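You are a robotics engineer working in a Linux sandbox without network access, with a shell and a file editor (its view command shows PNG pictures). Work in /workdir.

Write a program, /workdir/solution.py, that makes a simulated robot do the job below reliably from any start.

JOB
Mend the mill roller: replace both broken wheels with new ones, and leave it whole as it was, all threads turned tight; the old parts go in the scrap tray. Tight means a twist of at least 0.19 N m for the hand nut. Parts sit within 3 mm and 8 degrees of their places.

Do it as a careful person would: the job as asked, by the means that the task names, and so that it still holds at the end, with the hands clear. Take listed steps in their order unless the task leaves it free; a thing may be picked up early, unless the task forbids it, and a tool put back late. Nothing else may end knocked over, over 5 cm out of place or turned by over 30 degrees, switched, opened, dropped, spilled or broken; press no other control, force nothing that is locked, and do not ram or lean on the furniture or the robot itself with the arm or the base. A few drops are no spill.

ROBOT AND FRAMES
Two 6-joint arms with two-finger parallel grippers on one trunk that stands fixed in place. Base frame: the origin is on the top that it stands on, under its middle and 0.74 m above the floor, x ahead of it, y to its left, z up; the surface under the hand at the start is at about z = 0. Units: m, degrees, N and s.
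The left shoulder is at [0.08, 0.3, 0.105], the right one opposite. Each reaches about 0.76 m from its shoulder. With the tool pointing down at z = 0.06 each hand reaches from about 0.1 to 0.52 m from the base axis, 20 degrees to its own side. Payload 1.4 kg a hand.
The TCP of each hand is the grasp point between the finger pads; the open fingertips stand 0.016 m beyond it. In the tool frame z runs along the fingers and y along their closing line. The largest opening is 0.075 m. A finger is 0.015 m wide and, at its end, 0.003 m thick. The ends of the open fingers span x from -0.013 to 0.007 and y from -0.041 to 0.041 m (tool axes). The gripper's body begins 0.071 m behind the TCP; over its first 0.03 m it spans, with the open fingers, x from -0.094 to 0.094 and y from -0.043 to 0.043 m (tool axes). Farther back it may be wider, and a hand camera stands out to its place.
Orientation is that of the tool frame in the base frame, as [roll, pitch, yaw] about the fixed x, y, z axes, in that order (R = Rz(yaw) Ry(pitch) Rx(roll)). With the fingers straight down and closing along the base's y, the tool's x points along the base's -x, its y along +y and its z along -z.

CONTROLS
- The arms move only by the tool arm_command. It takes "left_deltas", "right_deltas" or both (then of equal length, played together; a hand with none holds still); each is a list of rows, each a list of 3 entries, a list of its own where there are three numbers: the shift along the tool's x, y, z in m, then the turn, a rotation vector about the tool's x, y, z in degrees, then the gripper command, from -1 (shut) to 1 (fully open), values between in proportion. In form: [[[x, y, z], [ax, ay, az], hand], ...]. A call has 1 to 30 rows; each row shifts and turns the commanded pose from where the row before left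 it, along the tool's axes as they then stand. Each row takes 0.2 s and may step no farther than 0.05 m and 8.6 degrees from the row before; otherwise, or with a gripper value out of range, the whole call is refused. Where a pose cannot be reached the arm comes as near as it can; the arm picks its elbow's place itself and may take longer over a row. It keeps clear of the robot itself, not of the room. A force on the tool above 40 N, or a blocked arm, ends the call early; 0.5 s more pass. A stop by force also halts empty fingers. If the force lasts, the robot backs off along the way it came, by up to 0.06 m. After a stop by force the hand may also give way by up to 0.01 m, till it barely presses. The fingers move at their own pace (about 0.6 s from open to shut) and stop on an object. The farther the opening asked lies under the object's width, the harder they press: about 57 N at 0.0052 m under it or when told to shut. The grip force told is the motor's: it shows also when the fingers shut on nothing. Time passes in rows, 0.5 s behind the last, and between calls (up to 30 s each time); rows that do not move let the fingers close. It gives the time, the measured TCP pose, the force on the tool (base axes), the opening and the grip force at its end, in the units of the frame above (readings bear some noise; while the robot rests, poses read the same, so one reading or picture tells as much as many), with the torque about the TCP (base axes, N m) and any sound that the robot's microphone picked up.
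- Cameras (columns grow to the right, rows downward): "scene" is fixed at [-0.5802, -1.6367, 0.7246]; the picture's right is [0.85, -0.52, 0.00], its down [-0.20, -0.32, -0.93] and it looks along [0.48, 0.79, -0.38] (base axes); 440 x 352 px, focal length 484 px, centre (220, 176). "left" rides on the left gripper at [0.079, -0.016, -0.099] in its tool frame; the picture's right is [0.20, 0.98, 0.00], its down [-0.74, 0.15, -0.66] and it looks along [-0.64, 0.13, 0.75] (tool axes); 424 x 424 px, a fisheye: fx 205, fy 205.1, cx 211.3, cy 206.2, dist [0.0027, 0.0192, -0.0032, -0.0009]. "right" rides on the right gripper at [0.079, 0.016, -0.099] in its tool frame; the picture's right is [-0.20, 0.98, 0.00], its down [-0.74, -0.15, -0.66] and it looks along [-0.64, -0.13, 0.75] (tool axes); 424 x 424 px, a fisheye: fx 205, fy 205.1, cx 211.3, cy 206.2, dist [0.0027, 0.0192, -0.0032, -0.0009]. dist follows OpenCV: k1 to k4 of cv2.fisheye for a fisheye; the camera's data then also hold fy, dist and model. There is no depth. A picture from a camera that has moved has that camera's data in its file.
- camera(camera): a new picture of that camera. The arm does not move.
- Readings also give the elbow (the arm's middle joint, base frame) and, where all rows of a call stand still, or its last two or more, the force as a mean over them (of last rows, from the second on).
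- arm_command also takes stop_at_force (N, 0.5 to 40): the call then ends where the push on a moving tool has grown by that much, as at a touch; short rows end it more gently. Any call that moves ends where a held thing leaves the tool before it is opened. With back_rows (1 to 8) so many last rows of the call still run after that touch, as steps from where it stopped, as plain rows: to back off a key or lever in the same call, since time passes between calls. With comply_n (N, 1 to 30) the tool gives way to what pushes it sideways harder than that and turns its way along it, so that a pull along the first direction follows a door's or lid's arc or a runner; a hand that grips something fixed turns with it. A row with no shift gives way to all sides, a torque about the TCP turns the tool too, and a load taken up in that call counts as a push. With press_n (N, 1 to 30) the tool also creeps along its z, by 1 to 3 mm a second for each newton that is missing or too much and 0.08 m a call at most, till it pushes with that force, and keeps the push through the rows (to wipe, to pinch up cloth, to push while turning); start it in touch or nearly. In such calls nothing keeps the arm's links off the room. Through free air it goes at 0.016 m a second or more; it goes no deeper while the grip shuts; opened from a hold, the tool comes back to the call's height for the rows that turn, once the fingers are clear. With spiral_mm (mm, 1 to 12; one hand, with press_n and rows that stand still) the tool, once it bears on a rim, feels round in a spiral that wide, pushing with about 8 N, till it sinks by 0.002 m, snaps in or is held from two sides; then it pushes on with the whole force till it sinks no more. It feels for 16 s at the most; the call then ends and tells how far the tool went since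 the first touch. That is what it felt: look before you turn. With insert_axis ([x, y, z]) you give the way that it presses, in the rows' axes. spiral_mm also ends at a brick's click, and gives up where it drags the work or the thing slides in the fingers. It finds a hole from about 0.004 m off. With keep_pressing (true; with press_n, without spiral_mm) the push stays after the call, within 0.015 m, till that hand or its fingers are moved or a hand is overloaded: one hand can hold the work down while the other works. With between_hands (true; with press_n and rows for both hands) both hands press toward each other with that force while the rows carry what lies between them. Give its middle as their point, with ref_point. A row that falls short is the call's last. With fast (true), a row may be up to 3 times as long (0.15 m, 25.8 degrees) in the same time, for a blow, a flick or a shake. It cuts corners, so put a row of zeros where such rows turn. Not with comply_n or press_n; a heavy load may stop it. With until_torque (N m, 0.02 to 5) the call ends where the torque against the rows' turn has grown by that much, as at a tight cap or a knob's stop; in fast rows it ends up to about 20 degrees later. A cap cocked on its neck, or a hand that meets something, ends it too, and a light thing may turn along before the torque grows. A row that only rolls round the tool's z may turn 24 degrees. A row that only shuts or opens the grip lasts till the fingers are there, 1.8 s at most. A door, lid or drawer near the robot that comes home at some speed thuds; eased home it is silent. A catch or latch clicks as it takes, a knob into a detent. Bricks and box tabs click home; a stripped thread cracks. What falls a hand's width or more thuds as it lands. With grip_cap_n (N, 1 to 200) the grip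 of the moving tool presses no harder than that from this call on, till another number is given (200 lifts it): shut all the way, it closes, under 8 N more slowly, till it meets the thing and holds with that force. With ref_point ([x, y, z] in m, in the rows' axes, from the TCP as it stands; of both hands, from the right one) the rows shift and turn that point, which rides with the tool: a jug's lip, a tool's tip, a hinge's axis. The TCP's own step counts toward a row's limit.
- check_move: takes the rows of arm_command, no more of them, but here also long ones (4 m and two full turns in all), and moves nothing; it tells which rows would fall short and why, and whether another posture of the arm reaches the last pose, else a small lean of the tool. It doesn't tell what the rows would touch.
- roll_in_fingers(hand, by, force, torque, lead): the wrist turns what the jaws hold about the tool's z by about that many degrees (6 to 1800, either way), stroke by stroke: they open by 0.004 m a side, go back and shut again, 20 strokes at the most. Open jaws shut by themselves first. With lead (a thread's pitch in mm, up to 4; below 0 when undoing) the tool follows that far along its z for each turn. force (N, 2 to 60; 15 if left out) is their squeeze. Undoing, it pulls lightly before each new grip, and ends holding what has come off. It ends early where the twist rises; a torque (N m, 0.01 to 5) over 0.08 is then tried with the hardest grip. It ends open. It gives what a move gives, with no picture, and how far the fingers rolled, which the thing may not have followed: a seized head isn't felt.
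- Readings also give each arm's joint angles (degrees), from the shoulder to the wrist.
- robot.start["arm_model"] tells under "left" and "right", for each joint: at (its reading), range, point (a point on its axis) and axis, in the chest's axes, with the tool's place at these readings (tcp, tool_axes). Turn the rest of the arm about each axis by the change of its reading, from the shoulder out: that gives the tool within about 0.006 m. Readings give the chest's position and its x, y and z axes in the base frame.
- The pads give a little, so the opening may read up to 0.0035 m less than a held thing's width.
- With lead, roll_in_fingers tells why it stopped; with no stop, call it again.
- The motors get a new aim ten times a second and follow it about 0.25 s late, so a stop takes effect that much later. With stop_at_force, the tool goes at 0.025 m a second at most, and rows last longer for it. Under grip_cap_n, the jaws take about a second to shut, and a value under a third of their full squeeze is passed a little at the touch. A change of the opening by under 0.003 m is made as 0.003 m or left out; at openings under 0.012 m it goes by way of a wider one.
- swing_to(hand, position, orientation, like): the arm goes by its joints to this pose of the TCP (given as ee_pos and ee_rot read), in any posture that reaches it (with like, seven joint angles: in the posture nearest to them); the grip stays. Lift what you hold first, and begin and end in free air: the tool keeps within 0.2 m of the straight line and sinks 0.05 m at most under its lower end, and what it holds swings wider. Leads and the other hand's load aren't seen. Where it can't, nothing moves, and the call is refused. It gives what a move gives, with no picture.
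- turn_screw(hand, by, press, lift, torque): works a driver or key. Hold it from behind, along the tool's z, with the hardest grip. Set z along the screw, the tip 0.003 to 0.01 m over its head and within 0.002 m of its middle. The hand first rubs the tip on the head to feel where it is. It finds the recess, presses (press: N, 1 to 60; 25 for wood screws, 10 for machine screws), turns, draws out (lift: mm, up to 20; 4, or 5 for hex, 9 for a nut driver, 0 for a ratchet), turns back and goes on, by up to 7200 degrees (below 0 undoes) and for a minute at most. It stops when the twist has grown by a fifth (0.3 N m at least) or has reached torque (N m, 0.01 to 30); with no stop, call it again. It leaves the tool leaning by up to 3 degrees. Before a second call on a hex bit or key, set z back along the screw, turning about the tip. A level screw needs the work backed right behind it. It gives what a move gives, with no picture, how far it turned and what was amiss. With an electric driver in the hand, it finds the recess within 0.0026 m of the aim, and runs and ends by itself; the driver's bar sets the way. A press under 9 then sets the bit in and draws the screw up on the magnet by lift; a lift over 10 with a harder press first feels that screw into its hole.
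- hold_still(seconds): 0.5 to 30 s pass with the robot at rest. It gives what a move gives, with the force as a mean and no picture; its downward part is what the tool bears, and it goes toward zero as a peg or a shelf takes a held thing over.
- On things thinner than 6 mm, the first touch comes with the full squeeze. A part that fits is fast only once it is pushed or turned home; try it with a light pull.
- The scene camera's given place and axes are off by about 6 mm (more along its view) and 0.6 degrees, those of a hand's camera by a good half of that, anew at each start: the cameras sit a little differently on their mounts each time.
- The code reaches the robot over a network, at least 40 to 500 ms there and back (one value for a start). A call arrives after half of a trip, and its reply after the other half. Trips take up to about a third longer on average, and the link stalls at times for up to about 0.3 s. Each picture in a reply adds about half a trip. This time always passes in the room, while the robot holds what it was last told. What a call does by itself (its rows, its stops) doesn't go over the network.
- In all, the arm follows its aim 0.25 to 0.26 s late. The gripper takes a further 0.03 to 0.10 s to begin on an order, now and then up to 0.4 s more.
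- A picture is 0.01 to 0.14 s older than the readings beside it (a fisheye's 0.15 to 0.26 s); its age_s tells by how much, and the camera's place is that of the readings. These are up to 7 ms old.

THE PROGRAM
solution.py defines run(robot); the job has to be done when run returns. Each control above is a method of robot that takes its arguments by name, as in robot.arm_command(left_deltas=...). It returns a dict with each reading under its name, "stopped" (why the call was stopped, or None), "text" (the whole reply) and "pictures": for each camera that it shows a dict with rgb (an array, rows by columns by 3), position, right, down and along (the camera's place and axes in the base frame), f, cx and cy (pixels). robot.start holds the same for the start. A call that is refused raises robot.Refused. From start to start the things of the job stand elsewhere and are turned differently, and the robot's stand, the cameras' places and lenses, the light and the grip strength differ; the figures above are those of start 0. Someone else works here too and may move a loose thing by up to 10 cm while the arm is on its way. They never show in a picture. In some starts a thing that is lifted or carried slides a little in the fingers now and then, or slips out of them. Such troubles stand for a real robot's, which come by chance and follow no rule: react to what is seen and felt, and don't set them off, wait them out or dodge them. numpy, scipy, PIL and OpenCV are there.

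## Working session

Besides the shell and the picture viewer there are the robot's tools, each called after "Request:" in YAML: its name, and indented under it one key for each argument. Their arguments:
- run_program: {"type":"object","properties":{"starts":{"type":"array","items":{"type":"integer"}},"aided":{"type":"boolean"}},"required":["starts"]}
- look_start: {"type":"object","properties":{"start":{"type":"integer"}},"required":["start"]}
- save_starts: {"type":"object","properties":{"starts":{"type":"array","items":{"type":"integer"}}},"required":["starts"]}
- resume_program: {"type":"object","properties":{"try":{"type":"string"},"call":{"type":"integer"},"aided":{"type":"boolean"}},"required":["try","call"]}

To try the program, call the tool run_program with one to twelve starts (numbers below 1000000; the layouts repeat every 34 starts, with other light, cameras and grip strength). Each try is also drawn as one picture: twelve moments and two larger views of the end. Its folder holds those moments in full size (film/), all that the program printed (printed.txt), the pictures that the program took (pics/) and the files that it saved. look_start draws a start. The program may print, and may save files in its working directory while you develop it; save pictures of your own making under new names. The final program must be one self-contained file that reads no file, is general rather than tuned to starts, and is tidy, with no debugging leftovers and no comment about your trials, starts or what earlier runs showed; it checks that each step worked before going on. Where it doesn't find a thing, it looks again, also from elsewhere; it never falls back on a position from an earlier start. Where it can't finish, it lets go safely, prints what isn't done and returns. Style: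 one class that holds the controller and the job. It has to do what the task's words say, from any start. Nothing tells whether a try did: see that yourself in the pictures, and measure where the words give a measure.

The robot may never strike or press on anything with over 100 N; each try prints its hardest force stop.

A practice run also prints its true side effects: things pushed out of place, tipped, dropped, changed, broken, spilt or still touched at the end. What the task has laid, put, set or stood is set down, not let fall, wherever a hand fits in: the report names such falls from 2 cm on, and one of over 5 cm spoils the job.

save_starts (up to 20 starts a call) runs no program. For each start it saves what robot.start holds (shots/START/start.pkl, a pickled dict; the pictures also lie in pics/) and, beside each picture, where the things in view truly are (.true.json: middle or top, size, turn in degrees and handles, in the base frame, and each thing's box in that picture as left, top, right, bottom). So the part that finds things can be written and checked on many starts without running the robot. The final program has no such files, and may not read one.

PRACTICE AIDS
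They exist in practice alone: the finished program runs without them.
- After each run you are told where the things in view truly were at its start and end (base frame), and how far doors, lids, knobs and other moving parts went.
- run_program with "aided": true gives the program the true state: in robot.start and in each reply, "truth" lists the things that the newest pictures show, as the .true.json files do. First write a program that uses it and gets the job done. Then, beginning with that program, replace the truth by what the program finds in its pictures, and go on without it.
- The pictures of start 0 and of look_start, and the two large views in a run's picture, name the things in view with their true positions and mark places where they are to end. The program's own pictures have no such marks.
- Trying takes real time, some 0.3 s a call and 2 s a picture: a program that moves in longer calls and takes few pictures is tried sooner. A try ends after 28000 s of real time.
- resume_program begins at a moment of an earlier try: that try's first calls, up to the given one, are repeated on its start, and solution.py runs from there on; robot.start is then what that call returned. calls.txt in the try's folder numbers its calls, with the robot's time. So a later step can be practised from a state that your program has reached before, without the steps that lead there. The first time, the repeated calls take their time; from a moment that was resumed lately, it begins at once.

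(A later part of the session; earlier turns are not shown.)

```bash
cd /workdir && cat src/d_space.py src/e_motion.py
```

```text
# ---------------------------------------------------------------- the chart of the table top

CELL = 0.004
REACH = 0.68


def new_chart(centre):
    """What was last seen at each cell of the table's plane, and from where."""
    side = around(REACH, CELL)
    cells = (grid(side, side, [0.0]) + centre).reshape(len(side), len(side), 3)
    return SimpleNamespace(cells=cells, tint=0 * cells, eyes=cells + UP, seen=np.zeros(cells.shape[:2], bool))


def chart_value(chart, layer, points):
    index = np.rint((points[..., :2] - chart.cells[0, 0, :2]) / CELL).astype(int).clip(0, len(layer) - 1)
    return layer[index[..., 0], index[..., 1]]


def lifted_cells(chart, where, height):
    """Where the things that were seen at these cells lie, if they are this high."""
    cells, eyes = chart.cells[where], chart.eyes[where]
    return cells + (eyes - cells) * height / eyes[..., 2:]


def disc(radius):
    return (np.linalg.norm(grid(*[around(radius, CELL)] * 2), axis=1) <= radius).reshape(-1, len(around(radius, CELL)))


def note_view(chart, view, wood, hiders):
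    """Enters a picture; hiders are the upright cylinders (centre, radius, bottom, top) in the way."""
    eye = view.camera[0]
    shown = np.linalg.norm(chart.cells - eye, axis=-1) < 2.5 * eye[2]
    shown[shown] = within(view.usable, pixels(view, view.camera, chart.cells[shown]))
    for centre, *size in hiders:
        shown[shown] = ~behind(eye, chart.cells[shown], *size, centre[:2])
    chart.tint[shown] = sample(tints(view, wood), pixels(view, view.camera, chart.cells[shown]))
    chart.eyes[shown] = eye
    chart.seen |= shown


def update_distances(chart, known):
    """Each cell's distance from anything but bare table, and from big things that aren't known."""
    other = ndimage.binary_opening(chart.seen & ~is_table(chart.tint), np.ones((2, 2)))
    chart.bare = CELL * ndimage.distance_transform_edt(chart.seen & ~other)
    strange = other & ~known & ~is_red(chart.tint)
    core = CELL * ndimage.distance_transform_edt(strange) > 0.04
    big = ndimage.binary_dilation(core, np.ones((3, 3)), 18, strange)
    chart.open = CELL * ndimage.distance_transform_edt(~big) if big.any() else np.ones(big.shape)


def patches(chart, kind, known):
    """The places where the chart shows a lone patch of this part's colour and size, the likeliest first."""
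    counted = chart.seen & ~known
    inner, margin, outer = (disc(kind.radius + more) for more in (0, 0.018, 0.034))
    outer &= ~np.pad(margin, (len(outer) - len(margin)) // 2)

    def share(mask, kernel, least):
        hits, total = (cv2.filter2D(layer.astype(np.float32), -1, kernel.astype(np.float32))
                       for layer in (counted & mask, counted))
        return hits / np.maximum(total, least * kernel.sum())

    background = share(is_table(chart.tint) | is_red(chart.tint), outer, 0.3)
    score = cv2.GaussianBlur(share(kind.colour(chart.tint), inner, 0.7) + background - 1, (0, 0), 1)
    peaks = (score == ndimage.maximum_filter(score, 13)) & (score > 0.25) & (chart.open > 0)
    return list(lifted_cells(chart, peaks, 0.6 * kind.height)[np.argsort(-score[peaks])])


def tray_pose(chart):
    labels, count = ndimage.label(ndimage.binary_opening(chart.seen & is_red(chart.tint), np.ones((2, 2))))
    for label in range(1, count + 1):
        if (labels == label).sum() * CELL ** 2 > 0.01:
            foot, rim = (cv2.convexHull((lifted_cells(chart, labels == label, height)[:, :2] / MM).astype(np.float32))
                         for height in (0, TRAY[2]))
            middle, size, yaw = cv2.minAreaRect(cv2.intersectConvexConvex(foot, rim)[1])
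            if np.abs(MM * np.sort(size)[::-1] - 2 * np.array(TRAY[:2])).max() < 0.02:
                return level_pose(MM * np.array(middle), yaw + 90 * (size[0] < size[1]))
    return None


def hopper_pose(views, wood, centre):
    """The hopper has the table's colour; it is known by its rim, a square brighter than all around it."""
    side, near = around(0.95, 2 * CELL), around(0.22, 2 * CELL)
    cells = (grid(side, side, [HOPPER[1]]) + centre).reshape(len(side), len(side), 3)
    spots = [pixels(view, view.camera, cells) for view in views]
    shown = np.array([within(view.usable, uv) for view, uv in zip(views, spots)])[..., None]
    tint = (shown * [sample(tints(view, wood), uv) for view, uv in zip(views, spots)]).sum(0) / shown.sum(0).clip(1)
    wooden = (np.abs(tint[..., :2]).max(-1) < 0.2) & (tint[..., 2] > -0.6) & shown.any((0, -1))
    bright = (tint[..., 2] - np.abs(tint[..., 1])).clip(-1, 0.5)
    best = 0.14, None
    for yaw in range(0, 90, 4):
        beyond = [(grid(near, near, [0]) @ about_z(yaw + quarter))[:, 0].reshape(len(near), -1) - HOPPER[0]
                  for quarter in range(0, 360, 90)]
        steps = [-np.sign(beyond[k]) * (np.abs(beyond[k]) < 0.025) * (np.maximum(beyond[k - 1], beyond[k - 3]) < -0.02)
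                 for k in range(4)]
        inside = np.max(beyond, 0) < -0.01
        score = (np.min([cv2.filter2D(bright, -1, 2 * step / np.abs(step).sum()) for step in steps], 0)
                 - 2 * cv2.filter2D(1.0 - wooden, -1, inside / inside.sum()))
        if score.max() > best[0]:
            best = score.max(), level_pose(cells.reshape(-1, 3)[score.argmax()], yaw)
    return best[1]


# ---------------------------------------------------------------- room for the arm

# Spheres (x, y, z, radius in mm, tool axes) that cover a shut finger and the rest of the hand.
FINGER_SPHERES = MM * np.array([[4, 2, 14, 2], [-4, 2, 14, 2], [2, 3, 2, 4], [-14, 2, 2, 3], [0, 4, -12, 6],
                                [-26, 3, -12, 4], [-2, 8, -28, 8], [-38, 4, -26, 5], [-4, 14, -48, 11],
                                [-28, 8, -48, 11], [-50, 4, -44, 8], [-4, 14, -64, 11]])
BODY_SPHERES = MM * np.array([*([x, y, -86, 18] for x in (-79, -50, -20, 10, 35) for y in (-28, 0, 28)),
                              [-44, 0, -125, 45], [-44, 0, -170, 45], [45, 0, -125, 20], [72, 0, -150, 30]])
# The robot keeps the line of its upper arm out of a sphere round the right hand's camera and one round
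# each shut finger's drive, and the line of its foot out of one round each finger.
CAMERA_ZONE, DRIVE_ZONE, FINGER_ZONE = MM * np.array([[73, 20, -146, 78], [-9, 7, -59, 71], [-6, -2, -15, 66]])
FOOT_LINE = MM * np.linspace([0, -68, 39], [0, 68, 39], 9)
CAMERA_RADIUS = 0.022
LINK_RADIUS = 0.04
# How far an unknown thing may overhang its foot, by height; none stands higher than the last one.
OVERHANG = ((0.0, 0.14, 0.16, 0.2, 0.27, 0.3), (0.0, 0.07, 0.07, 0.0, 0.0, -0.1))


def own_clearance(hand, q, gap):
    """How far the hand is from where the robot would stop it, to keep it clear of its own arm."""
    shoulder, elbow, _, (tcp, axes) = arm_chain(hand, q)
    upper_arm = np.linspace(shoulder, elbow, 14)
    pairs = [(CAMERA_ZONE * [1, INWARD[hand], 1, 1], upper_arm)]
    pairs += [((zone + [0, gap / 2, 0, 0]) * [1, side, 1, 1], line) for side in (-1, 1)
              for zone, line in ((DRIVE_ZONE, upper_arm), (FINGER_ZONE, FOOT[hand] + FOOT_LINE))]
    return min(np.linalg.norm(tcp + axes @ zone[:3] - line, axis=1).min() - zone[3] for zone, line in pairs)


def block(pose, radius, top, half=(0.0, 0.0)):
    """An upright box with rounded corners that stands on the table."""
    return [*pose[0][:2], *pose[1][:2, 0], *half, radius, top]


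def tray_walls(tray):
    return [block(compose(tray, level_pose(side * np.array(middle))), 0.002, TRAY[2], half) for side in (-1, 1)
            for middle, half in (((TRAY[0] - 0.002, 0), (0, TRAY[1])), ((0, TRAY[1] - 0.002), (TRAY[0], 0)))]


def block_distances(points, blocks):
    """The distance of each point from the nearest of the blocks."""
    x, y, cosine, sine, half_x, half_y, radius, top = np.array(blocks).T
    dx, dy = points[:, :1] - x, points[:, 1:2] - y
    aside = np.hypot(np.maximum(np.abs(cosine * dx + sine * dy) - half_x, 0),
                     np.maximum(np.abs(cosine * dy - sine * dx) - half_y, 0)) - radius
    above = points[:, 2:] - top
    return np.where((aside > 0) & (above > 0), np.hypot(aside, above), np.maximum(aside, above)).min(1)


POLE = [block(level_pose((0, 0)), 0.052, 0.06), block(level_pose((0, 0)), 0.045, 0.11),
        block(level_pose((-0.07, 0)), 0.025, 1.0, (0.065, 0))]


# ---------------------------------------------------------------- the controller and the job

LIFT = 0.06
SURVEYS = ((0.16, 0), (0.24, 15), (0.13, -15), (0.2, 0))
HOVER = STUD_TOP + 0.012
ENTRY = SHAFT_TOP + 0.004
REGRASP = 30
GRIP_FORCE = 40
NUT_FORCE = 30
NUT_OPENING = 0.062
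STROKES = 150
TIGHT = 0.45


class RollerRepair:
    """Does the job with one arm (self.hand), which it drives in true poses.

    A step that went wrong but can be tried again raises InterruptedError, one that can't RuntimeError.
    """

    def __init__(self, robot):
        self.robot = robot
        self.readings = robot.start
        self.arms = {}
        for self.hand in HANDS:
            mount = compose(invert(self.reading()), camera_pose(robot.start["pictures"][self.hand]))
            self.arms[self.hand] = SimpleNamespace(gap=FULL_GAP, mount=mount, error=0 * ERROR_SPREAD)
        self.roller = self.tray = self.hopper = self.chart = self.wood = self.held = None
        self.parts = [new_part(kind, seat) for kind, seat in PILE]
        self.parts += [new_part(NEW_WHEEL, seat) for kind, seat in reversed(PILE) if kind is OLD_WHEEL]
        self.barred, self.mirages = [], []

    # ------------------------------------------------------------ motion

    @property
    def arm(self):
        return self.arms[self.hand]

    def read(self, name):
        return np.array(self.readings[f"{self.hand}_{name}"])

    def reading(self):
        return self.read("ee_pos"), Rotation.from_euler("xyz", self.read("ee_rot"), degrees=True).as_matrix()

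    def tool(self):
        """The tool's true pose, as far as the calibration knows it."""
        return true_tool(self.hand, joint_angles(self.hand, self.reading()), self.arm.error)

    def motor_pose(self, pose):
        """What the readings show when the tool truly has this pose."""
        q = motor_angles(self.hand, pose, self.arm.error)
        if q is None:
            raise InterruptedError("a pose is out of reach")
        return arm_chain(self.hand, q)[3]

    def rows(self, steps):
        grip = float(np.clip(2 * self.arm.gap / FULL_GAP - 1, -1, 1))
        return [[list(map(float, shift)), list(map(float, spin)), grip] for shift, spin in steps]

    def send(self, steps, **options):
        """Plays (shift, turn) steps with the present opening; tells why they were stopped, if so."""
        rows = self.rows(steps)
        for first in range(0, len(rows), 30):
            self.readings = self.robot.arm_command(**{f"{self.hand}_deltas": rows[first:first + 30]}, **options)
            stopped = self.readings["stopped"]
            if self.held and ("left the tool" in (stopped or "") or self.read("finger_gap") < 0.024):
                self.lose(self.held, "slipped out of the fingers")
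            if stopped:
                return stopped
        return None

    def lose(self, part, how):
        """Notes that a part is not where it was thought to be, so that it will be looked for."""
        place = compose(self.tool(), part.hold)[0] if part is self.held else part.pose[0]
        if not part.exact:
            self.mirages.append(place)
        self.held, part.pose, part.last_place = None, None, place * [1, 1, 0]
        part.kind = HAND_NUT if part.kind.tilt else part.kind
        raise InterruptedError(f"the {part.kind.name} {how}")

    def path(self, poses, stride):
        """The poses, at most a stride apart, from the tool's present one through these."""
        corners = [self.tool(), *poses]
        return corners[:1] + [pose for ends in zip(corners, poses) for pose in sweep(self.hand, *ends, stride)]

    def steps(self, poses, stride=0.03):
        path = [self.reading()] + [self.motor_pose(pose) for pose in self.path(poses, stride)[1:]]
        moves = [compose(invert(before), after) for before, after in zip(path, path[1:])]
        return [(shift, turn_vector(spin)) for shift, spin in moves]

    def move(self, *poses, stride=0.03, rest=0):
        """Moves through the poses, then stands still for rest rows; backs out if something holds the arm."""
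        path = self.path(poses, stride)
        stopped = self.send(self.steps(poses, stride) + [STILL] * rest)
        out_of_reach = any("out of reach" in key for key in self.readings)
        if stopped or apart(self.tool(), poses[-1])[0] > (0.008 if out_of_reach else 0.025):
            self.barred.append(poses[-1])
            if not stopped and not out_of_reach:
                passed = path[:max(1, np.argmin([apart(self.tool(), pose)[0] for pose in path]))]
                self.send(self.steps(passed[:-7:-1], stride))
            raise InterruptedError(stopped or "the arm does not get to a pose")

    def rise(self, pose, height, **options):
        """Goes straight up from a pose; on the last stretch the hand leans outward if its joints need that."""
        upright = [shifted(pose, (height - HOVER + ENTRY) * UP)] if height > HOVER - ENTRY else []
        self.move(*upright, self.eased(shifted(pose, height * UP)), **options)

    def settle(self, pose, tolerance=0.5 * MM, tries=3):
        """Takes out what friction and sag leave between the tool and the pose, unless something is in the way."""
        for _ in range(tries):
            distance, angle = apart(self.tool(), pose)
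            if distance < tolerance and angle < tolerance / MM or np.linalg.norm(self.read("force")) > 16:
                break
            self.move(pose, rest=1)

    def press(self, force, rows=8, poses=(), **options):
        """Creeps straight down until the tool bears on something with this force, also on its way through poses."""
        way = compose(invert(self.reading()), self.motor_pose(shifted(self.tool(), -0.02 * UP)))[0]
        axis = (way / np.linalg.norm(way)).tolist()
        self.send(self.steps(poses) + [STILL] * rows, press_n=force, insert_axis=axis, **options)

    def fingers(self, gap, force=200):
        self.arm.gap = min(gap, FULL_GAP)
        self.send([STILL] * 2, grip_cap_n=force)
        return float(self.read("finger_gap"))

    def eased(self, pose):
        """The pose, leaning outward by as little more as the arm's joints allow."""
        outward = about_z(azimuth(self.hand, pose[0]))
        poses = [(pose[0], outward @ about_y(-lean) @ outward.T @ pose[1]) for lean in range(0, 50, 2)]
        return max(poses, key=lambda leaning: min(4, joint_margin(motor_angles(self.hand, leaning, self.arm.error))))

    def perch(self, direction, radius, height, roll=0, lean=15):
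        """A pose in the air, given round the arm's foot."""
        return self.eased((FOOT[self.hand] + about_z(direction) @ [radius, 0, height],
                           about_z(direction) @ about_y(-lean) @ about_z(roll) @ POINT_DOWN))

    # ------------------------------------------------------------ keeping clear

    def flat_blocks(self):
        return POLE + [block(self.roller, 0.003, PLATE[2], PLATE[:2]),
                       *(block(level_pose(FOOT[hand]), 0.012, 0.005, (0.036, 0.1)) for hand in HANDS)]

    def blocks(self, spare=()):
        """The known obstacles, without the parts or the roller that are to be touched."""
        def counts(thing):
            return not any(thing is other for other in spare)

        blocks = self.flat_blocks()
        blocks += [block(level_pose(FOOT[hand]), *(0.052, 0.145) if hand == self.hand else (0.08, 1.0))
                   for hand in HANDS]
        if counts(self.roller):
            blocks += [block(self.roller, *size) for size in BARE_ROLLER]
        if self.tray is not None:
            blocks += tray_walls(self.tray)
        if self.hopper is not None:
            blocks += [block(self.hopper, 0.01, HOPPER[1], [HOPPER[0] - 0.015] * 2)]
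        return blocks + [block(part.pose, part.kind.radius, part.pose[0][2] + part.kind.height) for part in self.parts
                         if part.pose is not None and part is not self.held and counts(part)
                         and (counts(self.roller) or not self.is_mounted(part))]

    def is_mounted(self, part):
        return (part is not self.held and part.pose is not None
                and np.linalg.norm((part.pose[0] - self.roller[0])[:2]) < 0.008)

    def is_seated(self, part):
        return self.is_mounted(part) and part.pose[0][2] < part.seat + 0.004

    def risk(self, pose, blocks, gap=None, berth=0.025):
        """Grows as the arm comes near its joint limits, itself, known obstacles or big unknown things."""
        q = motor_angles(self.hand, pose, self.arm.error)
        margin = joint_margin(q)
        if margin < 1:
            return math.inf
        shoulder, elbow, wrist, _ = arm_chain(self.hand, q)
        gap = self.read("finger_gap") if gap is None else gap
        finger = FINGER_SPHERES + [0, gap / 2, 0, 0]
        spheres = [[*self.arm.mount[0], CAMERA_RADIUS], *BODY_SPHERES, *finger, *finger * [1, -1, 1, 1]]
        if self.held:
            points = ring(self.held.kind.radius - 0.004, 8)[0] + 0.004 * UP
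            spheres += [[*self.held.hold[0] + self.held.hold[1] @ point, 0.004] for point in points]
        spheres = np.array(spheres)
        links = np.concatenate([np.linspace(shoulder, elbow, 5)[3:], np.linspace(elbow, wrist, 4)[1:]])
        points = np.concatenate([pose[0] + spheres[:, :3] @ pose[1].T, links])
        radii = np.r_[spheres[:, 3], [LINK_RADIUS] * len(links)]
        over_table = (points[:, 2] - radii)[:1 + len(BODY_SPHERES)].min()
        known = min((block_distances(points, blocks) - radii).min(), over_table)
        unknown = (chart_value(self.chart, self.chart.open, points) - radii
                   - np.interp(points[:, 2] - radii / 2, *OVERHANG)).min()
        own = own_clearance(self.hand, q, gap)
        barred = any(distance < 0.02 and angle < 12 for distance, angle in map(partial(apart, pose), self.barred))
        return (max(0, 8 - margin) ** 2 / 16 + (max(0, berth - known) / 0.01) ** 2 + max(0, 5 - known / MM) ** 2
                + max(0, 1 - unknown / 0.02) ** 2 + 2 * max(0, 2.5 - own / 0.01) ** 2
                + 50 * barred + 1000 * (known < 0 or own < 0.0015))

    def paced(self, poses, blocks):
        """The way through these poses, in short steps where there is little room: a fast arm strays from it."""
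        path = self.path(poses, 0.03)
        strides = [0.01 if self.risk(pose, blocks) > 2 else 0.03 for pose in path]
        return [pose for k in range(1, len(path))
                for pose in sweep(self.hand, path[k - 1], path[k], min(strides[k - 1:k + 2]))]

    def travel(self, goal, rest=2):
        """Goes to the goal by the quickest of the safe ways over a few poses above both ends."""
        nodes, blocks = [self.tool(), goal], self.blocks()
        for pose in nodes[:2]:
            direction, radius = azimuth(self.hand, pose[0]), np.linalg.norm((pose[0] - FOOT[self.hand])[:2])
            nodes += [shifted(pose, rise * UP) for rise in (0.05, 0.215 - pose[0][2]) if rise > 0.02]
            nodes += [self.perch(direction, reach, height)
                      for reach in (0.17, 0.3, min(radius, 0.42)) for height in (0.13, 0.235)]
        nodes = nodes[:2] + [pose for pose in nodes[2:] if self.risk(pose, blocks) < 1000]

        def least(a, b):
            distance, angle = apart(nodes[a], nodes[b])
            return max(distance / 0.03, angle / 7.5)

        queue, done = [(0.0, 0.0, True, [0])], set()
        while queue:
            _, cost, checked, path = heapq.heappop(queue)
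            if path[-1] in done:
                continue
            if not checked:
                poses = sweep(self.hand, nodes[path[-2]], nodes[path[-1]], 0.02)
                cost += sum(0.67 + 2 * self.risk(pose, blocks, berth=0.04) for pose in poses) + 0.5
                if cost < math.inf:
                    heapq.heappush(queue, (cost + least(path[-1], 1), cost, True, path))
            elif path[-1] == 1:
                return self.move(*self.paced([nodes[index] for index in path[1:]], blocks), rest=rest)
            else:
                done.add(path[-1])
                for index in set(range(len(nodes))) - done:
                    bound = cost + least(path[-1], index) + least(index, 1)
                    heapq.heappush(queue, (bound, cost, False, path + [index]))
        raise InterruptedError("no way leads to a pose")

    def strain(self, pose, blocks, gap, lift):
        """How bad a place to work at this is, with the way up from it."""
        roll = wrap(heading_of(pose) - azimuth(self.hand, pose[0]))
        if abs(roll) > 115:
            return math.inf
        risks = [self.risk(shifted(pose, rise * UP), blocks, gap) for rise in (0, lift / 2, lift)]
        return (roll / 40) ** 2 + risks[0] + max(risks[1:])
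```

```bash
cd /workdir && cat src/f_seeing.py && sed -n 1,230p src/g_job.py
```

```text
    # ------------------------------------------------------------ seeing

    def look(self):
        picture = self.robot.camera(camera=self.hand)["pictures"][self.hand]
        q = joint_angles(self.hand, compose(camera_pose(picture), invert(self.arm.mount)))
        view = SimpleNamespace(hand=self.hand, q=q, mount=self.arm.mount, gap=float(self.read("finger_gap")),
                               rgb=np.asarray(picture["rgb"], np.uint8), dist=np.array(picture["dist"]),
                               centre=np.array([picture["cx"], picture["cy"]]),
                               focal=np.array([picture["f"], picture["fy"]]))
        view.camera, view.usable = true_camera(view, self.arm.error), open_mask(view, self.arm.error)
        return view

    def look_from(self, pose):
        self.move(pose, rest=2)
        return self.look()

    def note(self, view):
        """Enters a picture in the chart, except where the roller, the robot or a held part hides the table."""
        hiders = [(self.roller[0], 0.034, 0, ROLLER_TOP), (np.zeros(2), 0.055, 0, 0.11),
                  (np.array([-0.03, 0]), 0.05, 0, 0.3),
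                  *((FOOT[hand], 0.055, 0, 0.16 if hand == self.hand else 0.3) for hand in HANDS)]
        if self.held:
            foot, kind = compose(self.tool(), self.held.hold)[0], self.held.kind
            hiders.append((foot, kind.radius + 0.004, foot[2] - 0.003, foot[2] + kind.height + 0.003))
        note_view(self.chart, view, self.wood, hiders)
        update_distances(self.chart, self.covered(self.flat_blocks()))
        return view

    def covered(self, blocks):
        return block_distances(self.chart.cells.reshape(-1, 3), blocks).reshape(self.chart.seen.shape) < 0

    def raise_arms(self):
        """Straight up first and with shut fingers: a hand may start close beside something tall."""
        for self.hand in HANDS:
            position = self.tool()[0]
            direction, radius = azimuth(self.hand, position), np.linalg.norm((position - FOOT[self.hand])[:2])
            self.fingers(0.015)
            self.move(*(self.perch(direction, radius, height, lean=0) for height in (0.18, 0.24, 0.3)), rest=1)
            self.move(self.perch(direction, 0.18, 0.3))
            self.fingers(FULL_GAP)
        return True

    def stow(self):
        self.move(self.perch(azimuth(self.hand, self.tool()[0]), 0.2, 0.32),
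                  self.perch(-45 * INWARD[self.hand], 0.28, 0.32))

    def find_roller(self):
        """Looks round with both hands for the hand nut, and calibrates the nearer arm above it."""
        for direction, radius, height in ((30, 0.17, 0.245), (65, 0.14, 0.245), (0, 0.14, 0.245), (100, 0.18, 0.245),
                                          (45, 0.28, 0.26), (-45, 0.2, 0.3)):
            for hand in HANDS[::-1]:
                self.hand = hand
                view = self.look_from(self.perch(direction * INWARD[hand], radius, height))
                for place, _ in seated_nuts(view, self.arm.error):
                    working, self.hand = sorted(HANDS, key=lambda side: np.linalg.norm(place - FOOT[side]))
                    if np.linalg.norm((place - FOOT[working])[:2]) < 0.42:
                        self.stow()
                        self.hand = working
                        if self.calibrate(place):
                            return True
        raise RuntimeError("the roller was not found")

    def calibrate(self, place):
        direction, radius = azimuth(self.hand, place), np.linalg.norm((place - FOOT[self.hand])[:2])
        self.move(self.perch(direction, max(radius, 0.14), 0.245))
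        views = [self.look_from(self.perch(direction + aside, max(radius + farther, 0.125), height, roll, lean))
                 for aside, farther, height, roll, lean in (
                     (0, 0, 0.225, 0, 17), (0, 0, 0.225, 45, 19), (0, 0, 0.225, 70, 22), (0, 0.03, 0.225, 0, 15),
                     (0, 0, 0.225, -45, 19), (0, 0, 0.225, -70, 22), (-25, -0.06, 0.225, 0, 27),
                     (0, -0.05, 0.25, 0, 35), (25, -0.06, 0.225, 0, 27))]
        found = calibration([views[index] for index in (0, 1, 4, 3, 2, 5, 6, 7, 8)])
        if found is None:
            return False
        self.arm.error, self.roller, nut = found
        for part in self.parts[:len(PILE)]:
            part.pose = nut if part.kind is HAND_NUT else levelled(self.roller, part.seat)
        self.wood, self.chart = wood_colour(views, self.arm.error), new_chart(FOOT[self.hand])
        for view in views:
            view.camera, view.usable = true_camera(view, self.arm.error), open_mask(view, self.arm.error)
            self.note(view)
        return True

    def survey(self, radius, offset):
        """Looks over all of the table within reach, except where there is no room for the hand."""
        directions = [INWARD[self.hand] * (angle + offset) for angle in (-65, -30, 5, 40, 75, 110)]
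        present = azimuth(self.hand, self.tool()[0])
        if abs(directions[0] - present) > abs(directions[-1] - present):
            directions.reverse()
        views = [view for view in (self.look_over(direction, radius) for direction in directions) if view]
        if views and self.hopper is None:
            self.hopper = hopper_pose(views, self.wood, FOOT[self.hand])

    def look_over(self, direction, radius):
        pose = self.perch(direction, radius, 0.235)
        if self.risk(pose, self.blocks()) >= 8:
            return None
        self.travel(pose)
        view = self.note(self.look())
        self.tray = tray_pose(self.chart) or self.tray
        return view

    def sightings(self, part, ignored=()):
        """Places in the chart that look like this part and that no other part accounts for."""
        others = [other.pose[0] for other in self.parts if other.kind.colour is part.kind.colour
                  and other.pose is not None and other is not part and other is not self.held]
        return [place for place in patches(self.chart, part.kind, self.covered(self.flat_blocks()))
                if np.linalg.norm(place - FOOT[self.hand]) < 0.62
                and all(np.linalg.norm((place - other)[:2]) > 0.035 for other in [*others, *ignored])]

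    def find(self, part):
        """Finds where a part lies, unless that is known: near its last place, else by looking round."""
        if part.pose is not None:
            return
        self.fingers(FULL_GAP)
        last = part.last_place
        if last is not None:
            if np.linalg.norm(last - self.roller[0]) < 0.06:
                part.pose, part.exact = self.seen_on_shaft(part), True
                if part.pose is not None:
                    return
            self.look_over(azimuth(self.hand, last), np.clip(np.linalg.norm(last - FOOT[self.hand]) - 0.08, 0.16, 0.36))
        for attempt, survey in enumerate((*SURVEYS, None)):
            places = self.sightings(part, self.mirages if attempt < 2 else ())
            near = [place for place in places if last is None or np.linalg.norm(place - last) < 0.15]
            if near or places and attempt > 0:
                part.pose, part.exact = level_pose((near or places)[0]), False
                part.kind = FALLEN_WHEEL if part.kind is OLD_WHEEL else part.kind
                return
            if survey:
                self.survey(*survey)
        raise RuntimeError(f"a {part.kind.name} was not found")

    def examine(self, view, outline, pose, shifts, swing, spread, alike=(0,)):
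        """The exact pose of a part that lies within these shifts and this swing of a pose, or None.

        Of the turns at which it looks alike, the one at which its bore fits too is taken.
        """
        pose = search_pose(view, view.camera, outline, pose, shifts, around(swing, 3), view.usable)
        fit = max((fit_pose(view, view.camera, outline, compose(pose, level_pose((0, 0), angle)), spread, view.usable)
                   for angle in alike), key=lambda fit: fit.good)
        return fit.pose if fit.share > 0.5 and fit.good > 20 else None

    def locate(self, view, kind, pose, span, swing, spread=(3, 3, 3, 1, 1, 3)):
        """The exact pose of a part that stands level near this pose, or None."""
        shifts = grid(around(span, 1.2 * MM), around(span, 1.2 * MM), [0])
        return self.examine(view, kind.outline, pose, shifts, swing, spread, alike_turns(kind))

    def locate_anew(self, view, part):
        """The exact pose of a loose part whose place is known only roughly, or None; the nut may have fallen over."""
        places = [place for place in self.sightings(part) if np.linalg.norm(place - part.pose[0]) < 0.04]
        pose = level_pose((places or part.pose)[0])
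        if part.kind.colour is is_blue:
            part.kind, pose = nut_posture(view, self.wood, pose[0])
        return self.locate(view, part.kind, pose, 0.015, 6 if part.kind.tilt else part.kind.period / 2)

    def seen_hold(self, part):
        """How a picture shows the part to sit in the fingers, where it may have slid along the pads."""
        shifts = grid(around(7 * MM, 1.2 * MM), [0], around(7 * MM, 1.2 * MM)) @ part.hold[1]
        pose = self.examine(self.look(), part.kind.close_outline, compose(self.tool(), part.hold), shifts, 6,
                            (2, 2, 2, 2, 2, 3))
        return part.hold if pose is None else compose(invert(self.tool()), pose)

    def seen_on_shaft(self, part):
        """The pose in which the part is seen on the shaft, on its seat or caught higher up, or None."""
        radius = np.linalg.norm(self.roller[0] - FOOT[self.hand])
        self.travel(self.perch(azimuth(self.hand, self.roller[0]), radius, 0.21))
        view, kind = self.look(), part.kind
        shifts = MM * grid(around(3, 1.5), around(3, 1.5), np.arange(0, (STUD_TOP - part.seat) / MM + 1, 2))
        pose = self.examine(view, kind.close_outline, levelled(self.roller, part.seat), shifts, kind.period / 2,
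                            (2, 2, 2, 2, 2, 3), alike_turns(kind))
        if pose is not None and pose[0][2] < part.seat + 0.004 and kind is not HAND_NUT:
            return levelled(self.roller, part.seat)
        return pose and levelled(pose)

    # ------------------------------------------------------------ taking and putting

    def shaft_lift(self, height):
        """How far a part has to stay level on its way from this height off the shaft."""
        return max(ENTRY - height, 0.02)

    def grasps(self, kind, pose, blocks, lift):
        """The strain of each way (heading, lean) to hold a part at this pose, the easiest first."""
        return sorted((cost + self.strain(grasp(kind, pose, *way), blocks, kind.opening, lift), *way)
                      for cost, *way in ways_to_hold(kind, pose, azimuth(self.hand, pose[0])))

    def mountings(self, part, hold):
        """The strain of each tool pose that seats a part which is held like this, the easiest first."""
        blocks, gap = self.blocks([self.roller, part]), part.kind.opening
        tools = [compose(level_pose(self.roller[0], yaw_of(self.roller) + quarter, part.seat), invert(hold))
                 for quarter in range(0, 360, 15 if part.kind is HAND_NUT else 90)]
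        lift = self.shaft_lift(part.seat)
        return sorted(((self.strain(tool, blocks, gap, lift), tool) for tool in tools), key=lambda pair: pair[0])

    def best_grasp(self, part, to_mount):
        """The heading and lean that suit both the part's place and, if it can be, the roller."""
        mounted = self.is_mounted(part)
        blocks = self.blocks([part, self.roller] if mounted else [part])
        lift = self.shaft_lift(part.pose[0][2]) if mounted else LIFT
        best = (math.inf,)
        for strain, heading, lean in self.grasps(part.kind, part.pose, blocks, lift):
            if strain >= best[0]:
                break
            if to_mount:
                hold = compose(invert(grasp(part.kind, part.pose, heading, lean)), part.pose)
                strain += min(self.mountings(part, hold)[0][0], REGRASP)
            best = min(best, (strain, heading, lean))
        if best[0] >= 1000:
            self.lose(part, "can't be reached")
        return best[1:]

    def seize(self, part, pose, lift):
        """Goes down to this grasp from above it, shuts the fingers on the part and lifts it."""
        kind = part.kind
        aim = shifted(pose, 0.0045 * UP) if kind.on_ledge else pose
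        self.move(aim, stride=0.012, rest=1)
        self.settle(aim)
        if apart(self.tool(), aim)[0] > 0.004:
            self.barred.append(aim)
        else:
            if kind.on_ledge:
                self.fingers(kind.width + kind.slack + 0.003)
                self.press(2, rows=5)
                part.pose = shifted(part.pose, np.clip((self.tool()[0] - pose[0])[2], -0.004, 0.004) * UP)
            if abs(self.fingers(0, GRIP_FORCE) - kind.width) < kind.slack:
                self.take(part)
            else:
                self.fingers(kind.opening)
        self.rise(pose, lift, stride=0.012, rest=1)
        if not self.held:
            self.lose(part, "was missed by the fingers")

    def take(self, part):
        """Notes how a part sits in the shut fingers, which have drawn it to their middle."""
        position, axes = compose(invert(self.tool()), part.pose)
        self.held, part.hold = part, (position * [1, 0, 1], axes)

    def take_off(self, part, to_mount):
        """Draws the topmost part off the shaft."""
        lift = HOVER - part.pose[0][2]
        pose = grasp(part.kind, part.pose, *self.best_grasp(part, to_mount))
        above = self.eased(shifted(pose, lift * UP))
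        self.fingers(part.kind.opening)
        self.travel(above, rest=1)
        self.settle(above, MM)
        self.seize(part, pose, lift)

    def pick(self, part, to_mount):
        """Takes a loose part, aiming by a picture from above it and another from close by."""
        self.fingers(part.kind.opening)
        for height in (LIFT, LIFT / 2):
            way = self.best_grasp(part, to_mount and part.exact and not part.kind.tilt)
            self.travel(shifted(grasp(part.kind, part.pose, *way), height * UP))
            view = self.note(self.look())
            pose = self.locate(view, part.kind, part.pose, 0.006, 6) if part.exact else None
            if height == LIFT and (pose is None or pose[0][2] < -0.006):
                pose = self.locate_anew(view, part)
            if pose is None:
                self.lose(part, "is not where it was")
            part.pose, part.exact = levelled(pose), True
        self.seize(part, grasp(part.kind, part.pose, *way), LIFT)
        if part.kind.tilt and abs(way[1]) > 30:
            part.kind, part.hold = NUT_ON_SIDE, tipped(part.kind, part.hold, way[1])

    def take_up(self, part, to_mount):
        if not self.is_mounted(part):
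            self.pick(part, to_mount)
        elif part.kind is HAND_NUT:
            self.unscrew(part)
        else:
            self.take_off(part, to_mount)

    def let_go(self, height):
        """Opens the fingers round a part that stands at this height."""
        part, self.held = self.held, None
        part.pose, part.exact = levelled(compose(self.tool(), part.hold), height), not part.kind.tilt
        part.kind = HAND_NUT if part.kind.tilt else part.kind
        self.fingers(float(self.read("finger_gap")) + 0.014)

    def easiest_tool(self, place):
        """The strain and tool pose of the easiest way to stand the held part at this place.

        A fallen nut is laid across the arm's reach, where the wrist can lean far to take it again.
        """
        kind, hold, blocks = self.held.kind, self.held.hold, self.blocks()
        usual = azimuth(self.hand, place) - heading_of(compose(level_pose(place), invert(hold)))
        options = []
        for roll in (-85, 85) if kind.tilt else around(90, 15):
            pose = place, about_z(usual + roll)
            tool = compose(pose, invert(hold))
            retaking = self.grasps(kind, pose, blocks, LIFT)[0][0] if kind.tilt else 0
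            options.append((self.strain(tool, blocks, kind.opening, LIFT) + retaking, tool))
        return min(options, key=lambda option: option[0])

    def set_down(self, tool, floor):
        self.move(shifted(tool, 0.009 * UP), stride=0.015, rest=1)
        self.settle(shifted(tool, 0.009 * UP), 2 * MM, 1)
        self.press(4)
        self.let_go(floor)
        self.rise(self.tool(), 0.05)

    def is_free(self, place):
        others = [part.pose[0] for part in self.parts if part.pose is not None and part is not self.held]
        return (chart_value(self.chart, self.chart.bare, place) > self.held.kind.radius + 0.018
                and all(np.linalg.norm((place - other)[:2]) > 0.085 for other in others))

    def park(self):
        """Stands the held part on a bare piece of the table."""
        for _ in range(6):
            home = azimuth(self.hand, self.roller[0])
            places = sorted((((radius - 0.27) / 0.06) ** 2 + ((direction - home) / 50) ** 2, direction, radius)
                            for direction, radius in grid(around(130, 5), np.arange(0.18, 0.46, 0.02)))
            best = (math.inf,)
            for cost, direction, radius in places:
                place = FOOT[self.hand] + about_z(direction) @ [radius, 0, 0]
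                if cost < best[0] and self.is_free(place):
                    strain, tool = self.easiest_tool(place)
                    crowding = max(0, 1 - chart_value(self.chart, self.chart.bare, place) / 0.07) * 4
                    best = min(best, (cost + 2 * strain + crowding, place, tool), key=lambda option: option[0])
            if best[0] >= 1000:
                self.survey(0.2, 15)
                continue
            _, place, tool = best
            self.travel(shifted(tool, LIFT * UP))
            self.note(self.look())
            if self.is_free(place):
                return self.set_down(tool, 0.0)
        raise RuntimeError("there is no room on the table")

    def scrap(self):
        """Lays the held wheel in the empty half of the tray."""
        for survey in SURVEYS:
            if self.tray is not None:
                halves = [self.tray[0] + side * 0.035 * self.tray[1][:, 0] + TRAY_FLOOR * UP for side in (-1, 1)]
                options = [(*self.easiest_tool(place), place) for place in halves if self.is_tray_floor(place)]
                if options:
                    _, tool, place = min(options, key=lambda option: option[0])
                    self.travel(shifted(tool, LIFT * UP))
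                    self.note(self.look())
                    if self.is_tray_floor(place):
                        return self.set_down(tool, TRAY_FLOOR)
            self.survey(*survey)
        raise RuntimeError("no room in the scrap tray was found")

    def is_tray_floor(self, place):
        points = place + np.concatenate([ring(radius, 16)[0] for radius in (0.012, 0.02, 0.03)])
        return is_red(chart_value(self.chart, self.chart.tint, points)).mean() > 0.8

    def is_in_tray(self, part):
        return self.tray is not None and (np.abs(compose(invert(self.tray), part.pose)[0][:2]) < TRAY[:2]).all()

    def hover_over_shaft(self, part, doubted):
        """Holds the part over the shaft; False if it has to be taken anew.

        The hold as it was taken is truer than its picture, unless that differs much or the hold is doubted.
        """
        for _ in range(3):
            strain, seated = self.mountings(part, part.hold)[0]
            if strain >= REGRASP:
                return False
            self.travel(self.eased(shifted(seated, (HOVER - part.seat) * UP)))
            hold = self.seen_hold(part)
            distance, angle = apart(hold, part.hold)
            if distance < 0.0035 and angle < 6 and not doubted:
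                return True
            part.hold, doubted = hold, False
        return False

    def height_of(self, part):
        return compose(self.tool(), part.hold)[0][2]

    def slide_on(self, part):
        """Slides the held part down the shaft to its seat; False if it has to be taken anew."""
        for twist in (0, 3, -3):
            if not self.hover_over_shaft(part, twist != 0):
                return False
            seated = swung(self.mountings(part, part.hold)[0][1], self.roller[0], twist)
            self.settle(shifted(seated, (HOVER - 0.006 - part.seat) * UP), 0.8 * MM)
            over_square = shifted(seated, (ENTRY - part.seat) * UP)
            self.move(over_square, stride=0.008, rest=1)
            self.settle(over_square, tries=2)
            self.press(6, rows=10)
            if self.height_of(part) > SHAFT_TOP - 0.005:
                self.press(8, rows=4, spiral_mm=3)
            if self.height_of(part) < SHAFT_TOP - 0.005:
                if self.height_of(part) > part.seat + 0.008:
                    self.move(shifted(seated, 0.005 * UP), stride=0.01, rest=1)
                self.press(6)
                if self.height_of(part) < part.seat + 0.003:
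                    self.let_go(part.seat)
                    part.pose = levelled(self.roller, part.seat)
                    self.rise(self.tool(), HOVER - part.seat, stride=0.02)
                    return True
            self.rise(self.tool(), HOVER - self.height_of(part), stride=0.012)
        return False

    # ------------------------------------------------------------ the hand nut

    def free_swing(self, tool, rise):
        """The widest range of headings through which this tool pose can be swung round the shaft."""
        blocks = self.blocks([self.roller])
        headings = azimuth(self.hand, self.roller[0]) + around(85, 2.5)
        poses = [swung(tool, self.roller[0], heading - heading_of(tool)) for heading in headings]
        free = [max(self.risk(shifted(pose, lift * UP), blocks, NUT_OPENING) for lift in (0, rise)) < 4
```

```bash
cd /workdir && sed -n 231,450p src/g_job.py; cat dev/z.py; cat dev/z1.py; cat dev/tr.sh
```

```text
                for pose in poses]
        return max((headings[run][[0, -1]] for run in ndimage.find_objects(ndimage.label(free)[0])),
                   key=np.ptp, default=headings[[0, 0]])

    def nut_range(self):
        """The lean and the headings between which the hand can best turn the nut."""
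        options = []
        for lean in LEANS[LEANS.index(10):]:
            swings = [self.free_swing(grasp(HAND_NUT, level_pose(self.roller[0], 0, NUT_SEAT), heading, lean), 0.015)
                      for heading in (0, 36)]
            low, high = max(swing[0] for swing in swings), min(swing[1] for swing in swings)
            options.append((high - low - 2 * abs(lean - 15), lean, low, high))
        _, lean, low, high = max(options)
        if high - low < 37:
            raise RuntimeError("there is no room to turn the hand nut")
        return lean, low, high

    def nut_grasp(self, nut, lean, near):
        """The grasp whose heading is nearest to this one; the nut is held along a lobe or against one."""
        return grasp(HAND_NUT, nut.pose, near + wrap(yaw_of(nut.pose) - near, 36), lean)

    def swing(self, angle, lead=0.0):
        """The poses of the tool on its way round the shaft, along a thread of this lead."""
        return [shifted(swung(self.tool(), self.roller[0], part), part / 360 * lead * UP)
                for part in np.linspace(0, angle, 2 + int(abs(angle) / 7.2))[1:]]

    def sight_nut(self, nut):
        """Takes the nut's turn and height on its thread from a picture, and refines the shaft's place by it."""
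        pose = self.locate(self.look(), HAND_NUT, nut.pose, 0.0024, 18, (1, 1, 1.5, 0.5, 0.5, 5))
        if pose is not None:
            shift = 0.2 * (pose[0] - self.roller[0]) * [1, 1, 0]
            self.roller = shifted(self.roller, shift)
            for part in filter(self.is_mounted, self.parts):
                part.pose = shifted(part.pose, shift)
            nut.pose = level_pose(self.roller[0], yaw_of(pose), np.clip(pose[0][2], NUT_SEAT, STUD_TOP))

    def grip_nut(self, nut, lean, near):
        """Swings the open fingers round the nut to this heading or so, and shuts them on it."""
        aim = self.nut_grasp(nut, lean, near)
        self.move(*self.swing(self.turn_left(heading_of(aim)))[:-1], aim, rest=2)
        self.sight_nut(nut)
        self.settle(self.nut_grasp(nut, lean, heading_of(aim)), 1.2 * MM, 2)
        if abs(self.fingers(0, NUT_FORCE) - HAND_NUT.width) > 0.005:
            self.leave_nut()
            self.lose(nut, "was missed by the fingers")

    def turn_nut(self, nut, angle, rest=0, **options):
        """Turns the gripped nut along its thread; tells why it was stopped, if so."""
        start = self.tool()
        stopped = self.send(self.steps(self.swing(angle, PITCH)) + [STILL] * rest, **options)
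        turned = angle + wrap(heading_of(self.tool()) - heading_of(start) - angle)
        nut.pose = level_pose(self.roller[0], yaw_of(nut.pose) + turned, nut.pose[0][2] + turned / 360 * PITCH)
        return stopped

    def turn_left(self, heading):
        """The turn from the tool's heading to this one."""
        return wrap(heading - heading_of(self.tool()))

    def nut_is_free(self):
        """Pulls lightly at the gripped nut; if the thread holds, the hand comes back."""
        start, pulled = self.tool()[0][2], 0.0
        for pull in (0.005, 0.004, 0.004):
            self.send(self.steps([shifted(self.tool(), pull * UP)]) + [STILL] * 2)
            pulled += pull
            risen, force = self.tool()[0][2] - start, -self.read("force")[2]
            if risen > 0.55 * pulled and force < 8:
                return True
            if risen < 0.45 * pulled and force > 8:
                break
        if risen > 0.005:
            return True
        self.move(shifted(self.tool(), -pulled * UP))
        return False

    def reach_nut(self, nut, lean):
        """Brings the open fingers down round the nut from above."""
        pose = self.nut_grasp(nut, lean, azimuth(self.hand, self.roller[0]))
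        self.fingers(NUT_OPENING)
        if np.linalg.norm((self.tool()[0] - pose[0])[:2]) > 0.02:
            above = self.eased(shifted(pose, 0.035 * UP))
            self.travel(above)
            self.settle(above, MM)
            self.move(pose, stride=0.012)

    def leave_nut(self):
        self.fingers(NUT_OPENING)
        self.move(*self.swing(self.turn_left(azimuth(self.hand, self.roller[0]))))
        self.rise(self.tool(), 0.04, stride=0.015)

    def unscrew(self, nut):
        lean, low, high = self.nut_range()
        self.reach_nut(nut, lean)
        for _ in range(STROKES):
            self.grip_nut(nut, lean, low + 18)
            self.turn_nut(nut, self.turn_left(high), rest=1)
            hold = compose(invert(self.tool()), nut.pose)
            if nut.pose[0][2] > NUT_SEAT + 0.005 and self.nut_is_free():
                nut.pose = compose(self.tool(), hold)
                self.take(nut)
                return self.rise(self.tool(), 0.015, stride=0.01)
            self.fingers(NUT_OPENING)
        raise RuntimeError("the hand nut does not come off")

    def start_thread(self, nut):
        """Sets the held nut on the stud and turns it until the thread holds it; it takes only when well centred."""
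        for attempt, offset in enumerate([np.zeros(3), *ring(0.0015, 4)[0]]):
            if not self.hover_over_shaft(nut, attempt == 2):
                return False
            centre = self.roller[0] + offset
            level = compose(level_pose(centre, 0, STUD_TOP), invert(nut.hold))
            low, high = self.free_swing(level, 0.008)
            poses = [swung(level, centre, heading - heading_of(level))
                     for heading in np.linspace(high, low, 2 + int((high - low) / 20))]
            self.move(shifted(poses[0], 0.008 * UP), rest=1)
            self.settle(shifted(poses[0], 0.004 * UP))
            self.press(4)
            for pose in poses[1:]:
                self.press(4, rows=2, poses=[shifted(pose, (self.tool()[0] - pose[0]) * UP)])
            nut.pose = level_pose(self.roller[0], yaw_of(compose(self.tool(), nut.hold)), STUD_TOP)
            if not self.nut_is_free():
                self.held = None
                return True
            self.rise(self.tool(), 0.004)
        return False

    def tighten(self, nut):
        """Runs the nut down its thread and turns it on until it takes well over the twist asked for."""
        lean, low, high = self.nut_range()
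        self.reach_nut(nut, lean)
        running = [0.1]
        for _ in range(STROKES):
            self.grip_nut(nut, lean, high - 18)
            if not self.turn_nut(nut, self.turn_left(low), rest=1, until_torque=0.2):
                running.append(self.read("ft_torque")[2])
            elif nut.pose[0][2] < NUT_SEAT + 0.003:
                self.fingers(0)
                while self.turn_left(low) < -3:
                    self.turn_nut(nut, -3, rest=2)
                    if self.read("ft_torque")[2] > max(np.median(running), 0.1) + TIGHT:
                        return self.leave_nut()
            self.fingers(NUT_OPENING)
        raise RuntimeError("the hand nut does not get tight")

    # ------------------------------------------------------------ the job

    def take_stock(self):
        """Looks over the table for the new wheels, the tray and whatever stands in the way."""
        self.survey(*SURVEYS[0])
        for part in self.parts:
            self.find(part)
        return True

    def remove(self, part):
        """Takes a part off the roller, and lays it in the tray or on the table."""
        broken = part.kind.colour is is_rusty
        if not self.held:
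            self.find(part)
            if broken and self.is_in_tray(part):
                return True
            self.take_up(part, False)
        (self.scrap if broken else self.park)()
        return True

    def mount(self, part):
        """Puts a part on the roller; if it had fallen over or doesn't go on, it is set down to be taken anew."""
        self.find(part)
        if not self.is_seated(part):
            if not self.held:
                self.take_up(part, True)
            if part.kind.tilt or not (self.start_thread if part.kind is HAND_NUT else self.slide_on)(part):
                self.park()
                return False
        if part.kind is HAND_NUT:
            self.tighten(part)
        return True

    def withdraw(self):
        """Sets down what is still held, and takes the hand up and away from the work."""
        if self.held:
            self.park()
        self.fingers(FULL_GAP)
        if self.roller is not None:
            self.travel(self.perch(azimuth(self.hand, self.roller[0]), 0.18, 0.28))
        return True

    def persist(self, step):
        """Tries a step until it tells that it is done; False if it can't be done."""
        for _ in range(12):
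            try:
                if step():
                    return True
            except (InterruptedError, self.robot.Refused) as trouble:
                print(f"Trying again: {trouble}")
            except RuntimeError as trouble:
                print(f"Giving up: {trouble}")
                break
        return False

    def mend(self):
        pile, new_wheels = self.parts[:len(PILE)], self.parts[len(PILE):]
        rebuilt = sorted([part for part in pile if part.kind is not OLD_WHEEL] + new_wheels, key=lambda part: part.seat)
        tasks = [("raise the arms", self.raise_arms), ("find the roller", self.find_roller),
                 ("find the new wheels", self.take_stock),
                 *((f"take off the {part.kind.name}", partial(self.remove, part)) for part in pile),
                 *((f"put on the {part.kind.name}", partial(self.mount, part)) for part in rebuilt)]
        while tasks and self.persist(tasks[0][1]):
            del tasks[0]
        left = [name for name, _ in tasks] + ([] if self.persist(self.withdraw) else ["take the hand clear"])
        print(f"Not done: {', '.join(left)}." if left else "The roller is mended.")


def run(robot):
    RollerRepair(robot).mend()
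import traceback, functools
def instrument():
    C=RollerRepair
    def wrap_(name,after):
        f=getattr(C,name)
        @functools.wraps(f)
        def g(self,*a,**k):
            r=f(self,*a,**k); after(self,r,*a,**k); return r
        setattr(C,name,g)
    def T(s): return '%4d %4.0fs'%(s.robot.n,s.readings.get('time_s',0))
    def P(p): return '(%.1f %.1f %.1f|%.1f t%.1f)'%(*(p[0]/MM),yaw_of(p),tilt_of(p)) if p is not None else None
    def log(*a): print(*a,file=LOG,flush=True)
    def ex(s,r,view,o,pose,span,swing,*a):
        kind=[k for k in KINDS.values() if o in (k.outline,k.close_outline)][0]
        f=max(FITS[-len(a[1]) if len(a)>1 else -1:],key=lambda f:f.good); del FITS[:]; log(T(s),'examine#%d'%len(EX),kname(kind),'HELD' if s.held else 'exp',P(pose),'got',P(f.pose),'share %.2f good %d'%(f.share,f.good),'' if r is not None else 'REJECT')
        v=SimpleNamespace(**vars(view)); EX.append((v,kname(kind),pose,bool(s.held),swing,f.pose))
    wrap_('examine',ex)
    wrap_('calibrate',lambda s,r,*a:log(T(s),'calibrate',r,s.hand,P(s.roller),s.arm.error.round(1)))
    wrap_('seen_on_shaft',lambda s,r,p:log(T(s),'on shaft',p.kind.name,P(r)))
    wrap_('survey',lambda s,r,*a:log(T(s),'survey tray',P(s.tray)))
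    f2=C.find
    def find(s,p):
        was=p.pose; f2(s,p)
        if was is None: log(T(s),'find',p.kind.name,P(p.pose))
    C.find=find
    wrap_('best_grasp',lambda s,r,p,m:log(T(s),'grasp',p.kind.name,'roll %.0f lean %d'%(wrap(r[0]-azimuth(s.hand,p.pose[0])),r[1])))
    wrap_('nut_range',lambda s,r:log(T(s),'nut range',r[0],np.array(r[1:])-azimuth(s.hand,s.roller[0])))
    wrap_('take',lambda s,r,p:log(T(s),'take gap %.1f'%(s.read('finger_gap')/MM),'at',P(p.pose),'hold',p.hold[0]/MM))
    wrap_('press',lambda s,r,*a,**k:log(T(s),'press',a,{x:y for x,y in k.items() if x!='poses'},P(compose(s.tool(),s.held.hold)) if s.held else '',s.read('force')))
    f1=C.lose
    def lose(s,p,how):
        if s.held: log(T(s),'SLIP',s.held.kind.name,P(compose(s.tool(),s.held.hold)))
        f1(s,p,how)
    C.lose=lose
    wrap_('turn_nut',lambda s,r,n,a,**k:log(T(s),'turn %.0f'%a,P(n.pose),'T %.2f'%s.read('ft_torque')[2],s.read('force'),(r or '')[28:60]))
    wrap_('nut_is_free',lambda s,r:r and log(T(s),'nut free'))
    f0=C.send
    def send(s,*a,**k):
        r=f0(s,*a,**k)
        if r and 'torque' not in r: log(T(s),'STOP',r[:110],P(s.tool()))
        for key in s.readings:
            if 'out of reach' in key: log(T(s),'OOR',str(s.readings[key])[:120],P(s.tool()))
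        snd=[l[:100] for l in s.readings['text'].split('\n') if any(w in l for w in('sound','heard','thud','click','crack'))]
        if snd: log(T(s),snd)
        return r
    C.send=send
    for n in ('remove','mount'):
        def mk(n):
            f=getattr(C,n)
            def g(s,p):
                i=[q is p for q in s.parts].index(True); log(T(s),'==',n,p.kind.name,i); save(s,'%s%d_%d'%(n,i,s.robot.n))
                try: return f(s,p)
                except InterruptedError as e: log(T(s),'TROUBLE',e); raise
            setattr(C,n,g)
        mk(n)
def kname(k): return k.name+(' %d'%k.tilt if k.tilt else '')+(' F' if k is FALLEN_WHEEL else '')
KINDS={kname(k):k for k in (NEW_WHEEL,OLD_WHEEL,FALLEN_WHEEL,RING,DRIVE_GEAR,HAND_NUT,*RESTING_NUTS[1:])}
def save(s,name):
    import copy
    d={k:v for k,v in s.__dict__.items() if k not in('robot','last_fit','readings')}
    ps=[SimpleNamespace(**{**vars(p),'kind':kname(p.kind)}) for p in s.parts]
    d['held']=[p is s.held for p in s.parts].index(True) if s.held else None; d['parts']=ps
    if s.chart is not None: d['chart']=SimpleNamespace(**{k:(v.astype(np.float32) if v.dtype==float else v) for k,v in vars(s.chart).items()})
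    import gzip
    pickle.dump((s.robot.n,d),gzip.open(f'ck_{name}.pkz','wb',1))
def revive(robot,path):
    import gzip
    n,d=pickle.load(gzip.open(path,'rb')); job=RollerRepair.__new__(RollerRepair); job.__dict__.update(d)
    for p in job.parts: p.kind=KINDS[p.kind]
    job.held=None if d['held'] is None else job.parts[d['held']]
    job.robot=Logged(robot,n); job.readings=robot.start; job.__dict__.setdefault('hopper',None)
    return job
def finish(job):
    save(job,'end'); pickle.dump(EX,open('ex.pkl','wb'))
    pickle.dump([{k:v for k,v in d.items() if k not in('pictures',)} for d in job.robot.log],open('log.pkl','wb'))
FITS=[]
_fp=fit_pose
def fit_pose(*a,**k):
    FITS.append(_fp(*a,**k)); return FITS[-1]
EX=[]; LOG=open('trace.txt','w')
instrument()
def run(robot):
    job=RollerRepair(Logged(robot))
    try: job.mend()
    except Exception: print(traceback.format_exc()[-600:])
    finally: finish(job)
#!/bin/bash
# compact trace: run start [width]
cut -c1-${3:-170} /workdir/runs/$1_start$2/trace.txt | grep -v " turn \| grasp " | awk '!(/examine.*hand nut exp/ && /1[45][0-9]\.[0-9]\|/ && !/REJECT/)'
```

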